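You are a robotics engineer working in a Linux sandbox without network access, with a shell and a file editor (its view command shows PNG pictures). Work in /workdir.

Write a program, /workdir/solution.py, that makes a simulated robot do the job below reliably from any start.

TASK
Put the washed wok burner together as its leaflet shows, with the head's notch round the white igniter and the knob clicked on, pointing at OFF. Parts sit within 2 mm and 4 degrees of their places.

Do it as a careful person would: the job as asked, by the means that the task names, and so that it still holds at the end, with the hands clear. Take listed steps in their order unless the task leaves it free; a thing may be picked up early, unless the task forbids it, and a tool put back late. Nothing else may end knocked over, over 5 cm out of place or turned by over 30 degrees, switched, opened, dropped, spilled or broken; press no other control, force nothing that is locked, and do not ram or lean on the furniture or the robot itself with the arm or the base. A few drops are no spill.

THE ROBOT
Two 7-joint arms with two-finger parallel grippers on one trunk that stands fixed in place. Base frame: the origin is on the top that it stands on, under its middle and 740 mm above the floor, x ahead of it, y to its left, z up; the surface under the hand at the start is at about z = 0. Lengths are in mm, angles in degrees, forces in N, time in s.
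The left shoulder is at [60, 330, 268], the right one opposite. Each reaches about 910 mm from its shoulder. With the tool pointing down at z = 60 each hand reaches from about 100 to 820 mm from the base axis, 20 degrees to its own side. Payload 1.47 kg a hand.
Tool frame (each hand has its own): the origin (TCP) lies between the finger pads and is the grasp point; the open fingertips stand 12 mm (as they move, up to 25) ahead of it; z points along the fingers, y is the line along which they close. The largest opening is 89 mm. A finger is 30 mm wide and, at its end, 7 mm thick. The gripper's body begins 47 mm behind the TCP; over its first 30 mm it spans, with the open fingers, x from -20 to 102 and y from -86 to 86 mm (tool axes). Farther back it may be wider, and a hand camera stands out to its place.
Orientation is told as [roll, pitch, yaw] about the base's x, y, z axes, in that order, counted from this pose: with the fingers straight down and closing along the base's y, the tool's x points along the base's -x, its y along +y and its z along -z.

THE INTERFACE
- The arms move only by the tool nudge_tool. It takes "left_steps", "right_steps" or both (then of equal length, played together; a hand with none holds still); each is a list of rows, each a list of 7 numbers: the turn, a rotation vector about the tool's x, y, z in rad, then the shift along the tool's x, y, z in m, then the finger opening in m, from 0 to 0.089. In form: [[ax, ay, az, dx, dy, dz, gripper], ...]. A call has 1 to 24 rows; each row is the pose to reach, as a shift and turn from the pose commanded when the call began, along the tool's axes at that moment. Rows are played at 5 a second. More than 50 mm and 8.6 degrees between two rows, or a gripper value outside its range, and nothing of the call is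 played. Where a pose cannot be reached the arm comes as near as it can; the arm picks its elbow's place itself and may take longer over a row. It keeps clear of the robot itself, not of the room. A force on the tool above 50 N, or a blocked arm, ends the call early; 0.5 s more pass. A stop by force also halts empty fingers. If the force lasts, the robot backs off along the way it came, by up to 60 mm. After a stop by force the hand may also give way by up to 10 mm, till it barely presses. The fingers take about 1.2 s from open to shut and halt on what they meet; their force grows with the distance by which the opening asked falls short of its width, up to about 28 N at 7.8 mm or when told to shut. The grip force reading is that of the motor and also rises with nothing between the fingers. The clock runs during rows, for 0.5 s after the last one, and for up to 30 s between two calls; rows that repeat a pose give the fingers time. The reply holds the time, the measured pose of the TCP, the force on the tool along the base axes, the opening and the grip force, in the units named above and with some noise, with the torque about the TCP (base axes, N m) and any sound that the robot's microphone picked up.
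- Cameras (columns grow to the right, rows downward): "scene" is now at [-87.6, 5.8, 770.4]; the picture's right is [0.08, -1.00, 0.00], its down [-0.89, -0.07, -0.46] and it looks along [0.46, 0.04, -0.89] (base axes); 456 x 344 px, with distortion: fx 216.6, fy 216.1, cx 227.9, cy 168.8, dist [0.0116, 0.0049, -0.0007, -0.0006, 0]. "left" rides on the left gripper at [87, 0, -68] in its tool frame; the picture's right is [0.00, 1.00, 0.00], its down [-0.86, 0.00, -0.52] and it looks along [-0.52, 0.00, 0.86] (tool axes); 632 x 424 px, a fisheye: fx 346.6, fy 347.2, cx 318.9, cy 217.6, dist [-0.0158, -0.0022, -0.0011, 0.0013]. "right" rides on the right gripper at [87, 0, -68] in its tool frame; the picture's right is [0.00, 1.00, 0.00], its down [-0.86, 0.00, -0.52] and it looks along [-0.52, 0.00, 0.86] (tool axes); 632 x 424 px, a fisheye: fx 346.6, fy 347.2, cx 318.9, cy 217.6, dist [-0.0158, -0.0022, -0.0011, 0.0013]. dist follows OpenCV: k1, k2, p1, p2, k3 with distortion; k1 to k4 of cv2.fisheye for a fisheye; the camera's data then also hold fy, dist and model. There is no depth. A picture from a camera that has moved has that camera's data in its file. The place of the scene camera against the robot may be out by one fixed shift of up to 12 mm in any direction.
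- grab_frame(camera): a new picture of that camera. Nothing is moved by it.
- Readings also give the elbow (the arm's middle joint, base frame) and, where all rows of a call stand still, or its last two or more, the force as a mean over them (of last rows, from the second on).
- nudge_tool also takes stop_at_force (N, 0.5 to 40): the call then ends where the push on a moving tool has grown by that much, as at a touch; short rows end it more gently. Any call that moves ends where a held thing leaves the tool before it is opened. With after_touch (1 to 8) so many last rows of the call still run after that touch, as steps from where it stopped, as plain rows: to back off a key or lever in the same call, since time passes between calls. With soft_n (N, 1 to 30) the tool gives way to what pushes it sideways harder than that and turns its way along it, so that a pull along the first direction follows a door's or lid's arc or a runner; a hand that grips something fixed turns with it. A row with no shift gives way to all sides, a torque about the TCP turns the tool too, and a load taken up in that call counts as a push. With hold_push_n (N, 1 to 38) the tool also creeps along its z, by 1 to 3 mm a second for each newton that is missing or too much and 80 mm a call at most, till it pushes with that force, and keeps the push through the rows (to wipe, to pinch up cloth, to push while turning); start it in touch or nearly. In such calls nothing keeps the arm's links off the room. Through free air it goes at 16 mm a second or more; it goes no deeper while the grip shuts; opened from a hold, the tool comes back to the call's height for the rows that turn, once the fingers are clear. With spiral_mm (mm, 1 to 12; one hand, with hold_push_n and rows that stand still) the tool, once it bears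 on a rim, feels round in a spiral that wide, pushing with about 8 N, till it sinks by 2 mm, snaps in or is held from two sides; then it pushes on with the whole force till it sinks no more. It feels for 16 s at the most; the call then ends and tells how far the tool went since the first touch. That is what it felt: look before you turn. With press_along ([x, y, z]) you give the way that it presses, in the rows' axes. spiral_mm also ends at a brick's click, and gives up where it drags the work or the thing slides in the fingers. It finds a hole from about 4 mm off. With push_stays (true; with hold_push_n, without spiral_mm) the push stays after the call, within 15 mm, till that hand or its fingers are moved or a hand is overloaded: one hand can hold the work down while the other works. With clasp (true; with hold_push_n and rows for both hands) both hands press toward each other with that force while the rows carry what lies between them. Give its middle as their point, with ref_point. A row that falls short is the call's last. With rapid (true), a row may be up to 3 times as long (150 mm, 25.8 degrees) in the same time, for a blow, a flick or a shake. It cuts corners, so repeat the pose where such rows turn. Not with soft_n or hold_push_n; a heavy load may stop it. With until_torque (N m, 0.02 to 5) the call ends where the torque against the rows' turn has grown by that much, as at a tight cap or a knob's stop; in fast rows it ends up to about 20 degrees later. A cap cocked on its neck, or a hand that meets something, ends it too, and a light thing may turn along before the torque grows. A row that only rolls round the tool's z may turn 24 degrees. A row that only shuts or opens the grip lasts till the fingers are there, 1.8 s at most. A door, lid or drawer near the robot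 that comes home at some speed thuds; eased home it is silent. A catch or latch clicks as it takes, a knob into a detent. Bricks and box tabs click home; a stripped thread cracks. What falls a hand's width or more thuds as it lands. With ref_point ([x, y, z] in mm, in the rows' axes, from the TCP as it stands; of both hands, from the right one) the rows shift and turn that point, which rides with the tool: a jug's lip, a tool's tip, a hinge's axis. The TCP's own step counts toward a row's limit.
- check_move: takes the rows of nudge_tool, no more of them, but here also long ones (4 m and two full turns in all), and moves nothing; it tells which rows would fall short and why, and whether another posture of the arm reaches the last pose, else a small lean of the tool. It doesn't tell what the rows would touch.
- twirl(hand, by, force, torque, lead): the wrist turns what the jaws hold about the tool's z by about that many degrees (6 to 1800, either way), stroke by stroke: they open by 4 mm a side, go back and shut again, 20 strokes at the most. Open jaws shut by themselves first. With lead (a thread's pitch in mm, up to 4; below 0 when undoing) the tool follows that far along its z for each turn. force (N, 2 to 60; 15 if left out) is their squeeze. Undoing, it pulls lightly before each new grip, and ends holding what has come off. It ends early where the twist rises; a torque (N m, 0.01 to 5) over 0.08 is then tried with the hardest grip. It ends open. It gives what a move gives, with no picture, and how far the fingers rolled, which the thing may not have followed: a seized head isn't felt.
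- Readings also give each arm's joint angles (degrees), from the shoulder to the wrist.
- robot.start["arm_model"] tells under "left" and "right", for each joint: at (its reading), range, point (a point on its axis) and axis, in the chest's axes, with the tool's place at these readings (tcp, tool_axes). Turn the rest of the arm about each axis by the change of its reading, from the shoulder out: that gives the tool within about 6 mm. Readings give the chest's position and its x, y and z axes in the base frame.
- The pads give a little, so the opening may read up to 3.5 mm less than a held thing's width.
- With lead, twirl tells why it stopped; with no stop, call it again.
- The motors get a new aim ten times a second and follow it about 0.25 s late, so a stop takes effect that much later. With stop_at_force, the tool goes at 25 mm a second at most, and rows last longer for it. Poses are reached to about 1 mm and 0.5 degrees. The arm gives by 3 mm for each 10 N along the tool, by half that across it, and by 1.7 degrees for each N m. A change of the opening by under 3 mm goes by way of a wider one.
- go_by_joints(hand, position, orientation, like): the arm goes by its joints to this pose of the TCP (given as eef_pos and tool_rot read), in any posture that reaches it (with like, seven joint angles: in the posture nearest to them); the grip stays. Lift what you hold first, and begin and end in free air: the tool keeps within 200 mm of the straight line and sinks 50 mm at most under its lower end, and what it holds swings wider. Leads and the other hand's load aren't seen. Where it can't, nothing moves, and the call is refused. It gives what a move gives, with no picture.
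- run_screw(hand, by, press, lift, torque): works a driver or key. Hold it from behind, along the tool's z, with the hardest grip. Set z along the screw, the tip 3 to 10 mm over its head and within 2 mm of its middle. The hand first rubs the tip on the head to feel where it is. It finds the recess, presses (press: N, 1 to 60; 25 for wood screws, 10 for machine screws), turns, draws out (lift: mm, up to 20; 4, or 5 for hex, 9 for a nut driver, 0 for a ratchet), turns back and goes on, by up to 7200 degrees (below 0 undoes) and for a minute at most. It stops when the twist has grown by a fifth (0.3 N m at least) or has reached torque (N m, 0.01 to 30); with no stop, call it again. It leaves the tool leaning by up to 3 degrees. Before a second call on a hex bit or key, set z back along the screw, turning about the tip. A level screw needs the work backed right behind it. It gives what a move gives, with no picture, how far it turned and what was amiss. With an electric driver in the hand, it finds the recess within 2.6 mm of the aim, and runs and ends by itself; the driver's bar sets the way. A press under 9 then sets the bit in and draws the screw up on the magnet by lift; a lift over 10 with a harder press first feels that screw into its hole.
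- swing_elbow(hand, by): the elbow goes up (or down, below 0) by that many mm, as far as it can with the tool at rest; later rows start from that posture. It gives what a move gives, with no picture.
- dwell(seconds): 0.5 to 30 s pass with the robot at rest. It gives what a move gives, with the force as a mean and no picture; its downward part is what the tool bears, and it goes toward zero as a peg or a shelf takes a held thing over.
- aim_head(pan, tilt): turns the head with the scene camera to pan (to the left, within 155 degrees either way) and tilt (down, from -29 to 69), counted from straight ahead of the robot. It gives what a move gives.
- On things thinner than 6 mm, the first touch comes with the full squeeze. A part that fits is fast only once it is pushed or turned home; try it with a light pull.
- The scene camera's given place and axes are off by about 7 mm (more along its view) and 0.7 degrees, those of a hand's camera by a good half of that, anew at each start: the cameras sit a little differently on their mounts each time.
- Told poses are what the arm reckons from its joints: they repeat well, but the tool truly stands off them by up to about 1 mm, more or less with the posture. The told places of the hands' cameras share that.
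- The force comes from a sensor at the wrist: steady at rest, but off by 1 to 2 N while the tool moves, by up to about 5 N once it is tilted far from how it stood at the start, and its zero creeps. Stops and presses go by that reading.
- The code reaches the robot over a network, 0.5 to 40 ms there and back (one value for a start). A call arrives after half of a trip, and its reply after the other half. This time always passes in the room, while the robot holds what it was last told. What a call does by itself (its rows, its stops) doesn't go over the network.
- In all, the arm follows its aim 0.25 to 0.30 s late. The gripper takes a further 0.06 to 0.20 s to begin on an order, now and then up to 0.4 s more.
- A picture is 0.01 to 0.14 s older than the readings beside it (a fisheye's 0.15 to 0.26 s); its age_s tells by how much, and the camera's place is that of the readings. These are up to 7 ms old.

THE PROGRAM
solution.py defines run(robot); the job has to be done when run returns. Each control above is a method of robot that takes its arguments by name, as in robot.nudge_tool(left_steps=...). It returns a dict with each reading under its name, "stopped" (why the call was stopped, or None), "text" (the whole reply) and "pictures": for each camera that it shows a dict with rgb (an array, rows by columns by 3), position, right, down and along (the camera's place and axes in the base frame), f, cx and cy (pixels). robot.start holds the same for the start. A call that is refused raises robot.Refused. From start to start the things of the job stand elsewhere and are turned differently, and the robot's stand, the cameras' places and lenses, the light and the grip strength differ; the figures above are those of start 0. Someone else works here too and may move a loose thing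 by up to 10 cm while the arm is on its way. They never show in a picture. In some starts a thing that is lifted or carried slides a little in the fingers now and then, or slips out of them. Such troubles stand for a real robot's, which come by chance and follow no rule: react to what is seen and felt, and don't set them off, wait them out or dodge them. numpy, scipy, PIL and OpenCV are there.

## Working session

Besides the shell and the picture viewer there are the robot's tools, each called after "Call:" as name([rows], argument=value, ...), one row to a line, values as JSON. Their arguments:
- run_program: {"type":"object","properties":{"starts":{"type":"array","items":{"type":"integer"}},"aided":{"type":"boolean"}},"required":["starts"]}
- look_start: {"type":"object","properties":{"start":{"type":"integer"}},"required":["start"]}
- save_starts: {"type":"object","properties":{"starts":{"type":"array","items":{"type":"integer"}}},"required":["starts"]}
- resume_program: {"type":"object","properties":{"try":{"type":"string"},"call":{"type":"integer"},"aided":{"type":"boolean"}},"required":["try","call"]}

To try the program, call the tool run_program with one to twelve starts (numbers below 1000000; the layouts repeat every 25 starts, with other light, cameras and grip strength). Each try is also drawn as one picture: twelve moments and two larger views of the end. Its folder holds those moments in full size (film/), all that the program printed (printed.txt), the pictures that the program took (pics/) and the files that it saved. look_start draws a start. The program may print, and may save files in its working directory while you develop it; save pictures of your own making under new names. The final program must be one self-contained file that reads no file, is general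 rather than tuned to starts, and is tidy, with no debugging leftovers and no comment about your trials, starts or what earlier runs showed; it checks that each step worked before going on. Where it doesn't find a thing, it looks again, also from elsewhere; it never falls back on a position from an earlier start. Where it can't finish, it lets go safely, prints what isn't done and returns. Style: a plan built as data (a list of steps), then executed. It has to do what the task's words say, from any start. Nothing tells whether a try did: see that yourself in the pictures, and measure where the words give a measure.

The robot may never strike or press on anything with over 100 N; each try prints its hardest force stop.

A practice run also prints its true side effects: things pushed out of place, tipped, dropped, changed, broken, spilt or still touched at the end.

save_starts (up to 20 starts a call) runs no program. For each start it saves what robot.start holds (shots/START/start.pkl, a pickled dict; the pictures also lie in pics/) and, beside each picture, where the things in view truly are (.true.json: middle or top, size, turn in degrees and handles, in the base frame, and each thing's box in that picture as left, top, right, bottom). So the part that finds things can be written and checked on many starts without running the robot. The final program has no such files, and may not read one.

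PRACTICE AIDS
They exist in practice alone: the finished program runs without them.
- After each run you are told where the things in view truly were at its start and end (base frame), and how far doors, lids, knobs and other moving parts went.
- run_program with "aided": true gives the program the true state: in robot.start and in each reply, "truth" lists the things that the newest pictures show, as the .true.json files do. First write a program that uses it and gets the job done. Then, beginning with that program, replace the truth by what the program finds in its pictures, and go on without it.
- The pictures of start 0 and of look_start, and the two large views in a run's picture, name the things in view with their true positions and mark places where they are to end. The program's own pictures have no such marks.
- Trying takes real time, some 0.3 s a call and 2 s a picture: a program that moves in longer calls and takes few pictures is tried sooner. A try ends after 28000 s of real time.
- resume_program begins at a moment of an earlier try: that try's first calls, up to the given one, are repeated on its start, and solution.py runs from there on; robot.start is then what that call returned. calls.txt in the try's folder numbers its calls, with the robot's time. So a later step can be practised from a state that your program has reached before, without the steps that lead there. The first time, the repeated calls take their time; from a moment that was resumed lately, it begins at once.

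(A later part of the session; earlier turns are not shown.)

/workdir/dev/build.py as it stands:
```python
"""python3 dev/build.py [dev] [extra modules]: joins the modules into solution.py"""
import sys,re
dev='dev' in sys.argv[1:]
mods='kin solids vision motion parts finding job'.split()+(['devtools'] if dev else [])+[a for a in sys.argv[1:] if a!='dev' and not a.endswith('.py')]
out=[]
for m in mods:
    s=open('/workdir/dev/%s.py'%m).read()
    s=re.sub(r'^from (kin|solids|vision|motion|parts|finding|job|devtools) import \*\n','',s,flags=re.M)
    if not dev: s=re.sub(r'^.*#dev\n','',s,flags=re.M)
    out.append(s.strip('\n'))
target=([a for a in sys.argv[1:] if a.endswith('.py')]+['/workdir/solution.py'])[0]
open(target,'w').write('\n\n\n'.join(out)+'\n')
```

```bash
cd /workdir && cat dev/motion.py dev/parts.py
```

```text
from vision import *
# ---------------------------------------------------------------- moving

OPEN = 89.0
CLUTTER_HEIGHT = 64.0
CAMERA = pose(np.array([[0, 1, 0], [-0.8563, 0, -0.5165], [-0.5165, 0, 0.8563]]).T, (87, 0, -68))


class Trouble(Exception):
    """A step did not work out."""


class Lost(Trouble):
    """A part is nowhere to be seen."""


class Moved(Trouble):
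    """The burner is not where it stood."""


def finger_reach(width):
    """How far the fingertips stand ahead of the TCP at this opening."""
    return np.sqrt(55.0 ** 2 - (width / 2 - 9) ** 2) - 30.0


def hand_balls(width):
    """Balls that enclose the gripper, in the tool frame: x, y, z, radius."""
    tip, half = finger_reach(width), width / 2
    fingers = [(x, side * (half + r), tip - back, r) for side in (-1, 1) for x in (-11.5, 0, 11.5)
               for back, r in ((3.5, 3.5), (11, 4), (21, 5), (33, 6))]
    knuckles = [(0, side * (half + out), tip - back, 17) for side in (-1, 1) for out, back in ((15, 52), (26, 66))]
    palm = [(0, y, z, 40) for y in (-25, 25) for z in (-88, -125)] + [(82, 0, -72, 26), (50, 0, -84, 30)]
    return np.array(fingers + knuckles + palm, float)


def hand_gap(things, tool, widths):
    """The least distance of the gripper, at any of these openings, from the table and from some things."""
    corners = [(x, side * (width / 2 + out), finger_reach(width), 0) for width in widths
               for x in (-15, -7.5, 0, 7.5, 15) for side in (-1, 1) for out in (0, 3.5, 7)]
    balls = np.concatenate([corners] + [hand_balls(width) for width in widths])
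    centres = apply(tool, balls[:, :3])
    near = [thing.gap(centres) for thing in things if distance(thing.frame, tool) < 280]
    return (np.min([centres[:, 2]] + near, 0) - balls[:, 3]).min()


def hand_shape(width):
    """What the fingers hide from the hand's camera."""
    tip, half = finger_reach(width), width / 2
    return Shape([box(-x, x, half - inner, half + outer, tip - back, tip - front, HIDDEN, turn(2, angle))
                  for angle in (0, 180) for x, inner, outer, back, front in ((16.5, 1.5, 10, 40, -1.5), (20, 1.5, 42, 90, 36))])


def gap_to_rod(points, a, b, radius):
    a, way = np.asarray(a, float), np.subtract(b, a)
    share = np.clip((points - a) @ way / (way @ way), 0, 1)
    return np.linalg.norm(points - a - share[..., None] * way, axis=-1) - radius


def camera_at(target, yaw, slant, reach, raised=8.0):
    """The tool pose whose camera sees a target from this far, slanting by so much from straight above."""
    rot = spin(2, yaw) @ spin(1, 31 - raised - slant) @ TOOL_DOWN
    sight = spin(2, yaw) @ spin(1, -slant) @ -UP
    return pose(rot, np.asarray(target) - reach * sight - rot @ CAMERA[:3, 3])


def alike(a, b, mm, degrees):
    return np.linalg.norm(to_twist(inverse(a) @ b) / doubt(mm, degrees)) < 1


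class Room:
    """What the arms have to keep clear of: the walls, whatever lies on the table, and what stands taller."""

    def __init__(self):
        self.left_wall, self.back_wall = 510.0, 720.0
        self.tall = {}

    def gap(self, points, low):
        """Distance of points from the room; with low, from the bare table instead of what may lie on it."""
        walls = np.minimum(self.left_wall - points[..., 1], self.back_wall - points[..., 0])
        return np.min([points[..., 2] - ~low * CLUTTER_HEIGHT, walls] + [t.gap(points) for t in self.tall.values()], 0)


class Hand:
    """One arm with its gripper and camera."""

    def __init__(self, rig, side):
        self.rig, self.side = rig, side
        self.chain = Chain(side, rig.robot.start)
        self.mount = np.eye(4)          # the camera's error of place
        self.aim = self.tool            # the pose last commanded
        self.last_choice = self.tool    # the hold last planned, which the next plan keeps to if nothing speaks against it
        self.barred = []                # poses that the robot found no way to
        self.origin = None              # the posture in which the load was lifted
        self.order = OPEN
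        self.take(None)
        self.rest, self.parked = None, False

    def reading(self, name):
        return np.array(self.rig.reply[f'{self.side}_{name}'], float)

    @property
    def tool(self):
        rot = Rotation.from_euler('xyz', self.reading('tool_rot'), degrees=True).as_matrix()
        return pose(rot @ TOOL_DOWN, self.reading('eef_pos'))

    @property
    def joints(self):
        return self.reading('joint angles')

    @property
    def width(self):
        return float(self.reading('grip_width'))

    @property
    def other(self):
        return self.rig.hands['left' if self.side == 'right' else 'right']

    def take(self, part, frame=None):
        """Notes what the hand holds: the part, its frame in the tool's, and balls round its underside."""
        self.part, self.held, self.load = part, frame, np.zeros((0, 4))
        if part:
            rim = spin(2, np.arange(0, 360, 30))[:, :, 0] * part.radius
            self.load, self.grasp = np.c_[apply(frame, rim + UP * 2), np.full(len(rim), 2)], self.width

    def has_load(self):
        return self.width > max(self.grasp - 6, self.grasp / 2)

    def check_load(self):
        if self.part and not self.has_load():
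            raise Trouble('it slipped out of the fingers')

    @property
    def pinch(self):
        """The frame between the fingertips, about which a held part tips."""
        return self.tool @ shift(z=finger_reach(self.width) - 4)

    def bearing(self, point):
        """The tool's yaw at which the last joint is in the middle of its range over a point."""
        x, y = np.asarray(point)[:2] - self.chain.shoulder[:2]
        return 180 + np.degrees(np.arctan2(y, x))

    def stretch(self, tool):
        """A cost for reaching far."""
        return (np.linalg.norm(tool[:3, 3] - self.chain.shoulder) / 600) ** 4

    def balls(self, joints, width=None):
        """Centres and radii of the balls round the arm, the gripper and its load."""
        frames = self.chain.frames(joints)
        own = np.r_[hand_balls(self.width if width is None else width), self.load]
        rot, pos = frames[-1]
        ends = np.einsum('nij,bj->nbi', rot, own[:, :3]) + pos[:, None]
        return np.concatenate([self.chain.balls(frames), ends], 1), np.r_[LINK_BALLS[:, 4], own[:, 3]]

    def clearance(self, joints, width, working, others):
        """For each posture, its least distance from the room, itself and the other arm in the posture given.

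        A working hand may be down among the things.
        """
        centres, radii = self.balls(joints, width)
        links = np.r_[LINK_BALLS[:, 0], np.full(len(radii) - len(LINK_BALLS), 7)]
        gaps = self.rig.room.gap(centres, working & (links == 7))
        if working:
            gaps[:, links == 7] = self.rig.room.left_wall - centres[:, links == 7, 1] + 6
        gaps = np.minimum(gaps, gap_to_rod(centres, (10, 0, 0), (-40, 0, 700), 35))
        for hand in self.rig.hands.values():
            column = gap_to_rod(centres, hand.chain.shoulder * (1, 1, 0), hand.chain.shoulder, 60)
            gaps = np.minimum(gaps, np.where((links > 3) | (hand is not self), column, np.inf))
        inner, outer = links < 3, links > 3
        folded = np.linalg.norm(centres[:, outer, None] - centres[:, None, inner], axis=-1) - radii[inner]
        gaps[:, outer] = np.minimum(gaps[:, outer], folded.min(-1) - 5)
        if others is not None:
            places, sizes = self.other.balls(others, OPEN)
            apart = np.linalg.norm(centres[:, :, None] - places[0, sizes > 10], axis=-1) - sizes[sizes > 10]
            gaps = np.minimum(gaps, apart.min(-1) - 10)
        return (gaps - radii).min(1)

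    def best_posture(self, tool, width=None, working=False, need=12.0):
        """The most relaxed clear posture for a tool pose and its strain, or None and infinity."""
        found = self.chain.postures(tool, 4.0)
        found = found[(abs(found[:, [0, 2, 4, 6]]) < (135, 110, 100, 164)).all(1)]
        strain = ((found[:, [2, 4]] / 45) ** 2).sum(1) + (found[:, 6] / 150) ** 4
        strain += (np.maximum(0, 14 - self.chain.margin(found)) / 7) ** 2 + (np.maximum(0, 22 - abs(found[:, 5])) / 10) ** 2
        found, strain = found[np.argsort(strain)[:12]], np.sort(strain)[:12]
        if not len(found) or any(alike(tool, other, 25, 15) for other in self.barred):
            return None, np.inf
        clear = self.clearance(found, width, working, self.other.rest)
        strain = np.where(clear > need, strain + (np.maximum(0, 35 - clear) / 9) ** 2, np.inf)
        return (found[strain.argmin()], strain.min()) if np.isfinite(strain.min()) else (None, np.inf)

    def passable(self, a, b, lean):
        """Whether the straight way between two postures keeps clear and leans the tool no more than allowed."""
        share = np.linspace(0, 1, int(abs(b - a).max() / 3) + 3)[:, None]
        way = a + share * (b - a)
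        if -self.chain.frames(way)[-1][0][:, 2, 2].max() < np.cos(np.radians(lean)):
            return False
        clear = self.clearance(way, self.width, False, self.other.joints)
        return bool((clear >= np.minimum(15, np.interp(share[:, 0], (0, 1), clear[[0, -1]]) - 5)).all())

    def route(self, goal, direct):
        """Postures that lead to a goal through free air; none if there is no way."""
        start, rng = self.joints, np.random.default_rng(self.rig.calls)
        ends = [self.chain.tool(start), self.chain.tool(goal)]
        lean = max(tilt_of(ends[0]), tilt_of(ends[1])) + (15 if len(self.load) else 35)
        if direct and self.passable(start, goal, lean):
            return [goal]
        first, last = [], []
        for tries in range(240):
            share, scatter = rng.random(), 12 + tries / 2
            tool = self.chain.tool(start + share * (goal - start))
            place = (ends[0] + share * (ends[1] - ends[0]))[:3, 3] + scatter * (rng.normal(0, 1, 3) + UP)
            stop, _ = self.best_posture(pose(spin(2, yaw_of(tool @ pose(TOOL_DOWN))) @ TOOL_DOWN, place), need=20)
            if stop is not None:
                joins = self.passable(start, stop, lean), self.passable(stop, goal, lean)
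                if all(joins):
                    return [stop, goal]
                first, last = first + [stop] * joins[0], last + [stop] * joins[1]
        return next(([a, b, goal] for a, b in product(first[:12], last[:12]) if self.passable(a, b, lean)), [])

    def follow(self, route):
        """Goes through some postures in short legs; tells whether the robot took them all."""
        for stop in route:
            start = self.joints
            legs = int(np.ceil(abs((stop - start) * (1, 1, 1, 1, 1, 1, 0.4)).max() / 55))
            for leg in range(1, legs + 1):
                joints = start + (stop - start) * leg / legs
                tool = self.chain.tool(joints)
                angles = Rotation.from_matrix(tool[:3, :3] @ TOOL_DOWN).as_euler('xyz', degrees=True)
                try:
                    stopped = self.rig.call('go_by_joints', hand=self.side, position=tool[:3, 3].tolist(),
                                            orientation=angles.tolist(), like=joints.tolist())
                except self.rig.robot.Refused:
                    return False
                self.aim, self.parked = self.tool if stopped else tool, False
                self.check_load()
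                if stopped:
                    raise Trouble(f'the {self.side} arm stopped on its way: {stopped}')
        return bool(route)

    def travel(self, goal):
        """Goes to a posture through free air."""
        if goal is None:
            raise Trouble(f'the {self.side} arm does not reach')
        for direct in (True, False, True):
            if self.follow(self.route(goal, direct)):
                return
            if not direct:
                self.move(shift(*40 * (unit(self.chain.tool(self.rest)[:3, 3] - self.aim[:3, 3]) + UP)) @ self.aim)
        self.barred.append(self.chain.tool(goal))
        raise Trouble(f'the {self.side} arm finds no way')

    def park(self):
        """Goes up and out of the other arm's way."""
        if not self.parked:
            self.travel(self.rest)
            self.parked = True

    def play(self, twists, **options):
        rows = [[*map(float, t[3:]), *map(float, t[:3] / 1000), self.order / 1000] for t in twists]
        try:
            return self.rig.call('nudge_tool', **{f'{self.side}_steps': rows}, **options)
        except self.rig.robot.Refused as refusal:
            raise Trouble(f'a move was refused: {refusal}') from None

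    def move(self, target, step=20.0, **options):
        """Goes straight to a tool pose; gives the reason if it was stopped."""
        twist = to_twist(inverse(self.aim) @ target)
        count = int(np.clip(np.ceil(max(np.linalg.norm(twist[:3]) / step, np.degrees(np.linalg.norm(twist[3:])) / 4)), 1, 24))
        stopped = self.play([twist * k / count for k in range(1, count + 1)], **options)
        gone = apply(inverse(self.aim), self.tool[:3, 3]) @ twist[:3] / (twist[:3] @ twist[:3] + 1e-6)
        self.aim = self.aim @ from_twist(twist * (np.clip(gone, 0, 1) if stopped else 1))
        if distance(self.aim, self.tool) > 12:
            self.aim = self.tool
        self.check_load()
        return stopped

    def rise(self, height):
        """Goes straight up till the fingertips and the load are at least this high."""
        lowest = min(apply(self.tool, b[:3])[2] - b[3] for b in np.r_[hand_balls(self.width), self.load])
        if lowest < height:
            self.move(shift(z=height - lowest) @ self.aim, step=12)

    def press(self, force, **options):
        """Pushes straight down with a force."""
        self.play([np.zeros(6)] * 4, hold_push_n=force, press_along=(-self.tool[2, :3]).tolist(), **options)
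        self.aim = self.tool

    def grip(self, width):
        self.order = float(np.clip(width, 0, OPEN))
        self.play([np.zeros(6)] * 2)

    def look(self):
        self.rig.call('dwell', seconds=0.5)
        view = View(self.rig.robot.grab_frame(camera=self.side)['pictures'][self.side], self.mount)
        view.hand = [Thing(hand_shape(self.width), self.tool)]
        return view


class Rig:
    """The robot, its latest readings and what is known of the room."""

    def __init__(self, robot):
        self.robot, self.reply, self.calls, self.room = robot, robot.start, 0, Room()
        self.hands = {side: Hand(self, side) for side in ('left', 'right')}
        for hand in self.hands.values():
            hand.rest = hand.best_posture(pose(spin(2, 180) @ TOOL_DOWN, hand.chain.shoulder + (270, 0, 200)))[0]

    def call(self, control, **arguments):
        """Works a control and keeps its readings; gives the reason if it was stopped."""
        self.calls += 1
        self.reply = getattr(self.robot, control)(**arguments)
        return self.reply['stopped']
from motion import *
# ---------------------------------------------------------------- the burner and its parts

CELL = 2.0
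QUARTERS = [turn(2, angle) for angle in (0, 90, 180, 270)]
PLATE_HEIGHT, BOARD_HEIGHT = 55.0, 9.0
SPINDLE = shift(-123.6, -60.1)
NOTCH = [(25, -4.2), (52, -9.2), (52, 9.2), (25, 4.2)]
SLOTS = [[(-66, -5), (66, -5), (66, 5), (-66, 5)], [(-5, -66), (5, -66), (5, 66), (-5, 66)]]


class Part:
    """How a piece of the burner looks. A loose part's frame lies under its middle."""

    def __init__(self, name, stuff, solids, level, period=0, yaws=(0,), turn_step=None, tilts=(), spacing=2.0):
        self.name, self.stuff, self.shape = name, stuff, Shape(solids, spacing)
        self.level = level      # the height of its widest section
        self.period = period    # the turn after which it looks the same; 0 for a round part
        self.tilts = tilts      # how it may lean when it lies across a board's edge
        reaches, heights = np.linalg.norm(self.shape.points[:, :2], axis=1), self.shape.points[:, 2]
        self.radius, self.height, self.foot = reaches.max(), heights.max(), reaches[heights < heights.min() + 1].max()
        steps = np.arange(-self.radius // CELL - 7, self.radius // CELL + 8) * CELL
        steps = steps - steps.mean()
        section = np.stack(np.broadcast_arrays(steps[:, None], steps, level), -1)
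        self.stencils = {}      # for each yaw, where the section lies and where its surroundings do
        for yaw in yaws:
            gap = self.shape.gap(apply(turn(2, -yaw), section))
            self.stencils[yaw] = [np.float32(zone / zone.sum()) for zone in (gap < 0.8, (gap > 5) & (gap < 13))]
        self.turn_step, self.marks = turn_step, None
        if turn_step:           # the edges that show how a nearly round part is turned
            self.marks = Shape(solids, 1.0)
            circling = np.cross(UP, unit(self.marks.points * (1, 1, 0)))
            self.marks.keep(abs((circling * self.marks.directions).sum(1)) < 0.9)

    def doubt(self, mm, tilt, yaw):
        return doubt(mm, (tilt, tilt, yaw if self.period else 0.01))


# The body's frame lies on its top plate in the burner's middle, with x toward the back, as OFF is seen from the knob.
BODY = Part('burner body', RED,
            [box(-153.5, 102.5, -108.5, 108.5, -50, -2.2, RED), tube(37.8, 40.2, 0, 6, STEEL), tube(40.2, 41.5, 0, 3, STEEL),
             tube(22, 25.7, 0, 11.8, STEEL), Solid(2.8, 0, 30.8, WHITE, shift(-33)), Solid(2.9, 0, 13, BRASS, SPINDLE),
             Solid(3.8, 0, 0.5, BRASS)]
            + [box(-8.3, 8.3, -8.3, 8.3, 0, 5.7, STEEL, q @ shift(80, 80), [box(-5.7, 5.7, -5.7, 5.7, 0, 5.7)]) for q in QUARTERS],
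            -12, 360, range(-60, 61, 3))
FIXTURES = Shape(BODY.shape.solids, 1.2)    # the body without its plate's rounded edges, which shift with the light
FIXTURES.keep(FIXTURES.points[:, 2] > -1)
PAN = Part('drip pan', STEEL, [tube(43.2, 74.6, 0, 1.8, STEEL), tube(72.3, 74.6, 1.8, 14.7, STEEL)], 1.7, tilts=(4,))
HEAD = Part('burner head', STEEL,
            [Solid(20.5, 0, 14.1, STEEL), Solid(50.8, 14.1, 21.6, STEEL, cuts=[Solid(NOTCH, 14.1, 21.6)]),
             tube(48.5, 50.8, 21.6, 27.5, STEEL, [NOTCH]), Solid(9.6, 21.6, 32.7, STEEL)],
            21, 360, turn_step=3, tilts=(17,))
RING = Part('brass flame ring', BRASS, [tube(38.7, 46.85, 0, 12.2, BRASS)], 7, tilts=(9,))
COVER = Part('black ring cover', IRON, [tube(38.1, 51.3, 6, 9.4, IRON), tube(48.5, 51.3, 0, 6, IRON)], 7, tilts=(7,))
CROWN = Part('brass flame crown', BRASS, [tube(10.95, 16.8, 0, 15.4, BRASS)], 9, tilts=(20, 29), spacing=1.2)
CAP = Part('black burner cap', IRON, [Solid(21.5, 5, 8.4, IRON), tube(18.5, 21.5, 0, 5, IRON)], 7, tilts=(16,), spacing=1.2)
GRATE = Part('square grate', IRON,
             [s for q in QUARTERS for s in (
                 box(76.3, 83.7, 76.3, 83.7, 0, 19.3, IRON, q), box(76.3, 83.7, -83.7, 83.7, 19.3, 25.7, IRON, q),
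                 box(76.3, 83.7, -3.7, 3.7, 25.7, 44.8, IRON, q), box(44.2, 83.7, -3.7, 3.7, 44.8, 54.3, IRON, q))],
             22, 90, range(0, 90, 4), tilts=(3,), spacing=3.0)
WOK_RING = Part('wok ring', IRON,
                [tube(60, 64.9, 0, 7, IRON, SLOTS), tube(60, 64.9, 7, 17.2, IRON)]
                + [Solid([(58, 17.2), (64.9, 17.2), (64.9, 29.5), (62.5, 29.5)], -2.9, 2.9, IRON, q @ turn(0, 90)) for q in QUARTERS],
                10, 90, turn_step=1.5, tilts=(7,))
KNOB = Part('gas knob', PLASTIC,
            [Solid(17.8, 0, 13, PLASTIC), box(-15.5, 15.2, -5.4, 5.4, 13, 27.5, PLASTIC),
             box(2, 15.2, -1.65, 1.65, 27.5, 27.9, WHITE)],
            10, 360, turn_step=5, tilts=(18,), spacing=1.2)


class Hold:
    """A way to take a part, closing along its radius, with the fingertips' lowest corner at a spot.

    The tool may lean in the plane of its pads, or pry across it; the part then tips to the pads as they shut.
    """

    def __init__(self, spot, width, slack, lean, pry, cost):
        side = np.copysign(1, lean)
        leaning = (shift(side * max(6, 15 - abs(lean) / 2)) @ turn(1, lean) @ pose(TOOL_DOWN)
                   @ shift(15 * side, 0, -finger_reach(width)))
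        self.frame, self.grip = spot @ turn(0, pry) @ leaning, spot @ leaning   # the tool on the part, coming and shut
        self.height, self.width, self.slack = spot[2, 3], width, slack
        self.cost = cost + abs(lean) / 4 + abs(pry) / 2


def holds(radius, height, width, angles=range(0, 360, 15), leans=(0,), pries=(0,), places=(np.eye(4),), cost=0.0):
    """Holds this far out and this high, at some angles round a part, with the fingers coming wide or narrow."""
    return [Hold(place @ turn(2, angle) @ shift(0, radius, height) @ turn(2, flip), width, slack, lean, pry, cost + risk)
            for place, angle, flip, lean, pry, (slack, risk)
            in product(places, angles, (0, 180) if radius else (0,), leans, pries, ((15, 0), (7, 5)))]


class Fitting:
    """How one part goes on: its seat in the body's frame, what guides it and over how many mm, and how to hold it."""

    def __init__(self, part, seat, host, depth, ways, clicks=False):
        self.part, self.seat, self.host, self.depth, self.holds, self.clicks = part, seat, host, depth, ways, clicks


SLIGHT, STEEP, PRIES = (0, -12, 12, -24, 24), (0, -12, 12, -24, 24, -36, 36, -46, 46), (0, -8, 8)
FITTINGS = [
    Fitting(PAN, np.eye(4), BODY, 6, holds(72.8, 4, 4.3, pries=PRIES)),
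    Fitting(HEAD, turn(2, 180), BODY, 17,    # held, if it can be, with the notch toward the camera
            holds(0, 23.5, 20, range(135, 226, 9), SLIGHT) + holds(0, 23.5, 20, range(-120, 121, 15), SLIGHT, cost=12)),
    Fitting(RING, shift(z=22), HEAD, 6, holds(41.5, 4.5, 11.1, pries=PRIES + (-15, 15))),
    Fitting(COVER, shift(z=29), RING, 6, holds(43.2, 4.3, 15.8, pries=PRIES + (-15, 15))),
    Fitting(CROWN, shift(z=22), HEAD, 11, holds(0, 4, 34, leans=STEEP)),
    Fitting(CAP, shift(z=31.3), CROWN, 5, holds(0, 2, 42.9, leans=SLIGHT)),
    Fitting(GRATE, np.eye(4), BODY, 6, holds(0, 42.5, 8.1, (0, 180), places=[q @ shift(57) for q in QUARTERS])),
    Fitting(WOK_RING, shift(z=48), GRATE, 7, holds(61.5, 2.5, 6.6, (28, 45, 62), pries=PRIES, places=QUARTERS)),
    Fitting(KNOB, SPINDLE @ shift(z=2.4), BODY, 12,
            holds(0, 15, 11.9, (0, 180), STEEP) + holds(0, 2.5, 35.6, leans=STEEP, cost=4), clicks=True),
]
SEATS = {fitting.part: fitting.seat for fitting in FITTINGS}
```

```bash
cd /workdir && cat dev/finding.py dev/devtools.py && python3 dev/build.py dev && timeout 500 python3 dev/t_plan.py 0 18 | tail -30
```

```text
from parts import *
# ---------------------------------------------------------------- finding things


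def spot(view, part, base, scenery, near=None, radius=200.0):
    """The likeliest places of a part in a picture, if it lies on this height: a list of likeness and frame."""
    centre, size = ((370, 0), (400, 900)) if near is None else (near[:2], (radius + part.radius,) * 2)
    xs, ys = (np.arange(c - s, c + s, CELL) for c, s in zip(centre, size))
    looks, seen = view.from_above(part.stuff, xs, ys, base + part.level, scenery)
    rows, columns = (np.flatnonzero(seen.any(axis)) for axis in (1, 0))
    if not len(rows):
        return []
    window = slice(max(rows[0] - 40, 0), rows[-1] + 40), slice(max(columns[0] - 40, 0), columns[-1] + 40)
    xs, ys, looks, seen = xs[window[0]], ys[window[1]], looks[window], seen[window]
    scores = []
    for stencils in part.stencils.values():
        sums = [[cv2.filter2D(layer, -1, stencil, borderType=cv2.BORDER_CONSTANT) for layer in (looks, seen)]
                for stencil in stencils]
        (inside, shown), (outside, round_it) = sums
        scores.append((inside / (shown + 0.01) - outside / (round_it + 0.01)) * ramp(np.minimum(shown, round_it), 0.2, 0.8))
    best, yaws = np.max(scores, 0), np.array(list(part.stencils))[np.argmax(scores, 0)]
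    peaks = np.argwhere((best == ndimage.maximum_filter(best, 15)) & (best > 0.15))
    found = [(best[i, j], shift(xs[i], ys[j], base) @ turn(2, yaws[i, j])) for i, j in peaks]
    return sorted(found, key=lambda entry: -entry[0])[:3]


def bare_table_ends(views, scenery, xs, ys, axis, least):
    """How far along x or y a strip of the table is seen to be bare wood over more than some share of its width."""
    looks, seen = np.sum([view.from_above(TABLE, xs, ys, 0.0, scenery) for view in views], 0)
    evidence = ((looks - least * seen) / np.maximum(seen, 1)).sum(1 - axis)
    return (xs, ys)[axis][np.cumsum(evidence).argmax()]


def slide(view, thing, scenery, reach=6.0, step=1.2):
    """Shifts a thing on the level to where its edges agree best with a picture, and tells how well."""
    edges = Edges(view, thing, scenery + [thing])
    if len(edges.local) < 20:
        return 0.0
    steps = np.arange(-reach, reach + 0.1, step)
    shifts = np.stack(np.meshgrid(steps, steps, 0), -1).reshape(-1, 3)
    support = edges.support(shifts)
    thing.frame = shift(*shifts[support.argmax()]) @ thing.frame
    return support.max()


def refit(views, thing, spread, scenery, reaches=FINE):
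    """A thing fitted to some pictures, and the least share of it that one of them bears out."""
    thing = Thing(thing.shape, thing.frame)
    return thing, fit(views, [([thing], spread)], scenery, reaches)[1][thing].min()


def follow(views, part, thing, scenery, pivot):
    """Refits a part that most likely is where it was, but may have slid down, or tipped about a pivot's x and y."""
    results = [(*refit(views, thing, part.doubt(1.5, 2.5, 2.5), scenery), 0.06),
               (*refit(views, thing, part.doubt(6, 8, 8), scenery, WIDE), 0.0)]
    if max(share for _, share, _ in results) < 0.72:
        slides = [shift(z=-down) for down in (2.5, 5, 7.5, 10)]
        tips = [pivot @ turn(0, x) @ turn(1, y) @ inverse(pivot) for x, y in product((-14, -7, 0, 7, 14), (-24, -12, 0, 12, 24))]
        for motions, count in ((slides, 2), (tips, 3)):
            guesses = [Thing(part.shape, motion @ thing.frame) for motion in motions]
            for guess in sorted(guesses, key=lambda guess: -slide(views[0], guess, scenery, 3.6))[:count]:
                results.append((*refit(views, guess, part.doubt(3, 5, 5), scenery, COARSE), -0.03))
    return max(results, key=lambda entry: entry[1] + entry[2])[:2]


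def best_turn(views, part, thing, scenery):
    """Turns a nearly round part about its axis to where its marks show in the pictures."""
    def agreement(angle):
        turned = Thing(part.marks, thing.frame @ turn(2, angle))
        found = [Edges(view, turned, scenery + [Thing(part.shape, turned.frame)]) for view in views]
        return sum(edges.support(np.zeros((1, 3)))[0] * len(edges.local) for edges in found if len(edges.local))
    thing.frame = thing.frame @ turn(2, max(np.arange(0, part.period, part.turn_step), key=agreement))


def examine(views, part, rough, scenery, bases, tilts):
    """The full pose of a part that was spotted in the first view, and the least share of it borne out."""
    eye, middle = views[0].frame[:3, 3], apply(rough, UP * part.level)
    lies = [shift(z=base) for base in bases]
    lies += [turn(2, way) @ shift(z=bases[0] + part.foot * np.sin(np.radians(tilt))) @ turn(0, tilt) @ turn(2, -way)
             for tilt in tilts for way in range(0, 360, 45)]
    guesses = []
    for lie in lies:
        lie = lie @ turn(2, yaw_of(rough))
        lifted = apply(lie, UP * part.level)
        on_ray = middle + (eye - middle) * (lifted[2] - middle[2]) / (eye[2] - middle[2])
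        thing = Thing(part.shape, shift(*(on_ray - lifted)) @ lie)
        guesses.append((slide(views[0], thing, scenery), thing))
    flat, leaning = guesses[:len(bases)], sorted(guesses[len(bases):], key=lambda entry: -entry[0])[:3]
    level, free = part.doubt((6, 6, 0.7), 0.5, 6), part.doubt((6, 6, 5), 5, 6)
    results = [(*refit(views, thing, level, scenery, COARSE[2:]), level, 0.03) for _, thing in flat]
    results += [(*refit(views, thing, free, scenery, COARSE[2:]), free, 0.0) for _, thing in leaning]
    thing, share, spread, _ = max(results, key=lambda entry: entry[1] + entry[3])
    if part.marks:
        best_turn(views, part, thing, scenery)
        return refit(views, thing, spread, scenery)
    return thing, share


def locate_body(view, guesses, reach):
    """The body's frame as one view shows it, from a camera that may sit nearer or farther than it is told."""
    bodies = [Thing(BODY.shape, shift(*depth * view.frame[:3, 2]) @ guess @ turn(2, yaw))
              for guess, depth, yaw in product(guesses, (-8, 0, 8, 16), (-2, 2))]
    likeliest = sorted(bodies, key=lambda body: -slide(view, body, [], reach, 2.0))[:3]
    return max((refit([view], body, doubt(8, 2), [], COARSE) for body in likeliest), key=lambda entry: entry[1])[0].frame


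def calibrate(views, rough):
    """From views all round the body: the camera's error of place, the body's frame and the mean share borne out."""
    frames = [locate_body(view, [rough], 26) for view in views]

    def misses(x):
        mount, back = from_twist(x[:6]), inverse(rough @ from_twist(x[6:]))
        gaps = [to_twist(back @ view.told @ mount @ inverse(view.frame) @ frame) for view, frame in zip(views, frames)]
        return np.r_[(np.array(gaps) / doubt(1, 0.4)).ravel(), x[:6] / doubt(8, 1), x[6:] / doubt((50, 50, 0.3), (0.1, 0.1, 10))]
    x = least_squares(misses, np.zeros(12), loss='soft_l1').x
    body = Thing(BODY.shape, rough @ from_twist(x[6:]))
    for view in views:
        view.frame = view.told @ from_twist(x[:6])
    rest, shares = fit(views, [([body], doubt((5, 5, 0.2), (0.1, 0.1, 3)))], mount=doubt(3, 0.5))
    for view in views:
        view.frame = view.frame @ rest
    return from_twist(x[:6]) @ rest, body.frame, shares[body].mean()
import pickle as _pickle, time as _time
np.set_printoptions(precision=2, suppress=True, linewidth=200)
_T = {}
_J = []
_NAMES = {'drip pan': 'drip pan', 'burner head': 'burner head', 'brass flame ring': 'large brass flame ring', 'black ring cover': 'black ring cover',
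          'brass flame crown': 'small brass flame crown', 'black burner cap': 'small black burner cap', 'square grate': 'square iron grate',
          'wok ring': 'iron wok ring', 'gas knob': 'gas knob'}
def LOG(*a):
    print('[%d p%d]' % (_J[0].rig.calls if _J else 0, _T.get('n', 0)), *[round(float(x), 2) if isinstance(x, (float, np.floating)) else x for x in a], flush=True, file=open('log.txt', 'a'))
def TW(frame):
    return to_twist(frame) * (1, 1, 1, 57.3, 57.3, 57.3)
def ERR(part, thing):
    f = thing.frame; t = _T.get(_NAMES[part.name])
    s = 'at %s t%.1f y%.1f' % (f[:3, 3].round(1), tilt_of(f), yaw_of(f))
    if not t: return s
    c = apply(f, UP * t['size'][2] / 2) - t['centre']
    y = wrap(yaw_of(f) - t['yaw'] - {'burner head': -90, 'gas knob': 90}.get(part.name, 0), part.period) if part.period else 0
    return s + ' | ERR %s yaw %.1f true tilt %d' % (c.round(1), y, t['tilt'])
def DEV(job):
    _J[:] = [job]; robot = job.rig.robot
    def look(self):
        self.rig.call('dwell', seconds=0.5)
        r = robot.grab_frame(camera=self.side); self.rig.calls += 1
        for t in r.get('truth') or []:
            if 'size' in t: _T[t['name']] = t
        r['reply'] = {k: v for k, v in self.rig.reply.items() if k != 'pictures'}
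        r['state'] = dict(mount=self.mount, body=job.body, fitted={p.name: f for p, f in job.fitted.items()}, loose={p.name: t.frame for p, t in job.loose.items()},
                          part=self.part and self.part.name, held=self.held, call=self.rig.calls, mounts={s: h.mount for s, h in job.hands.items()},
                          wall=job.room.left_wall, leaflet=job.room.tall['leaflet'].frame)
        _T['n'] = _T.get('n', 0) + 1
        _pickle.dump(r, open('p%03d.pkl' % _T['n'], 'wb'))
        view = View(r['pictures'][self.side], self.mount)
        view.hand = [Thing(hand_shape(self.width), self.tool)]
        return view
    Hand.look = look
    def call(self, control, **arguments):
        self.calls += 1
        try: self.reply = getattr(robot, control)(**arguments)
        except robot.Refused as e:
            LOG('REFUSED', control, str(e)[:150], np.round(arguments.get('like', 0))); raise
        if self.reply['stopped'] and 'as much as was asked' not in self.reply['stopped']: LOG('STOPPED', control, self.reply['stopped'][:200])
        extra = {k: v for k, v in self.reply.items() if not k.startswith(('left', 'right', 'chest', 'head', 'text', 'truth', 'time', 'stopped', 'pictures'))}
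        if extra: LOG('EXTRA', extra)
        return self.reply['stopped']
    Rig.call = call
0 pan:r c0 s0.1 seat0.0 d0 0.2s | head:l(FAR) c3 s0.3 seat0.6 d0 0.3s | ring:l c0 s0.0 seat6.3 d2 1.1s | cover:r(FAR) c4 s0.0 seat5.4 d2 1.6s | crown:l c3 s0.5 seat2.4 d0 0.4s | cap:l c0 s0.1 seat3.7 d0 1.0s | grate:l c0 s0.0 seat0.6 d0 0.1s | ring:r c0 s0.0 seat2.6 d0 0.6s | knob:l(FAR) c3 s0.8 seat2.5 d0 0.2s
18 pan:r c0 s0.0 seat0.0 d0 0.2s | head:l(FAR) c3 s0.2 seat0.6 d0 0.2s | ring:l c0 s0.1 seat6.2 d2 1.2s | cover:r(FAR) c0 s0.2 seat5.4 d2 1.6s | crown:l c0 s0.0 seat2.1 d0 0.4s | cap:l c0 s0.0 seat3.7 d0 0.6s | grate:l c0 s0.0 seat0.6 d0 0.1s | ring:r c0 s0.0 seat2.6 d0 0.6s | knob:r c0 s0.9 seat0.1 d0 0.0s
```

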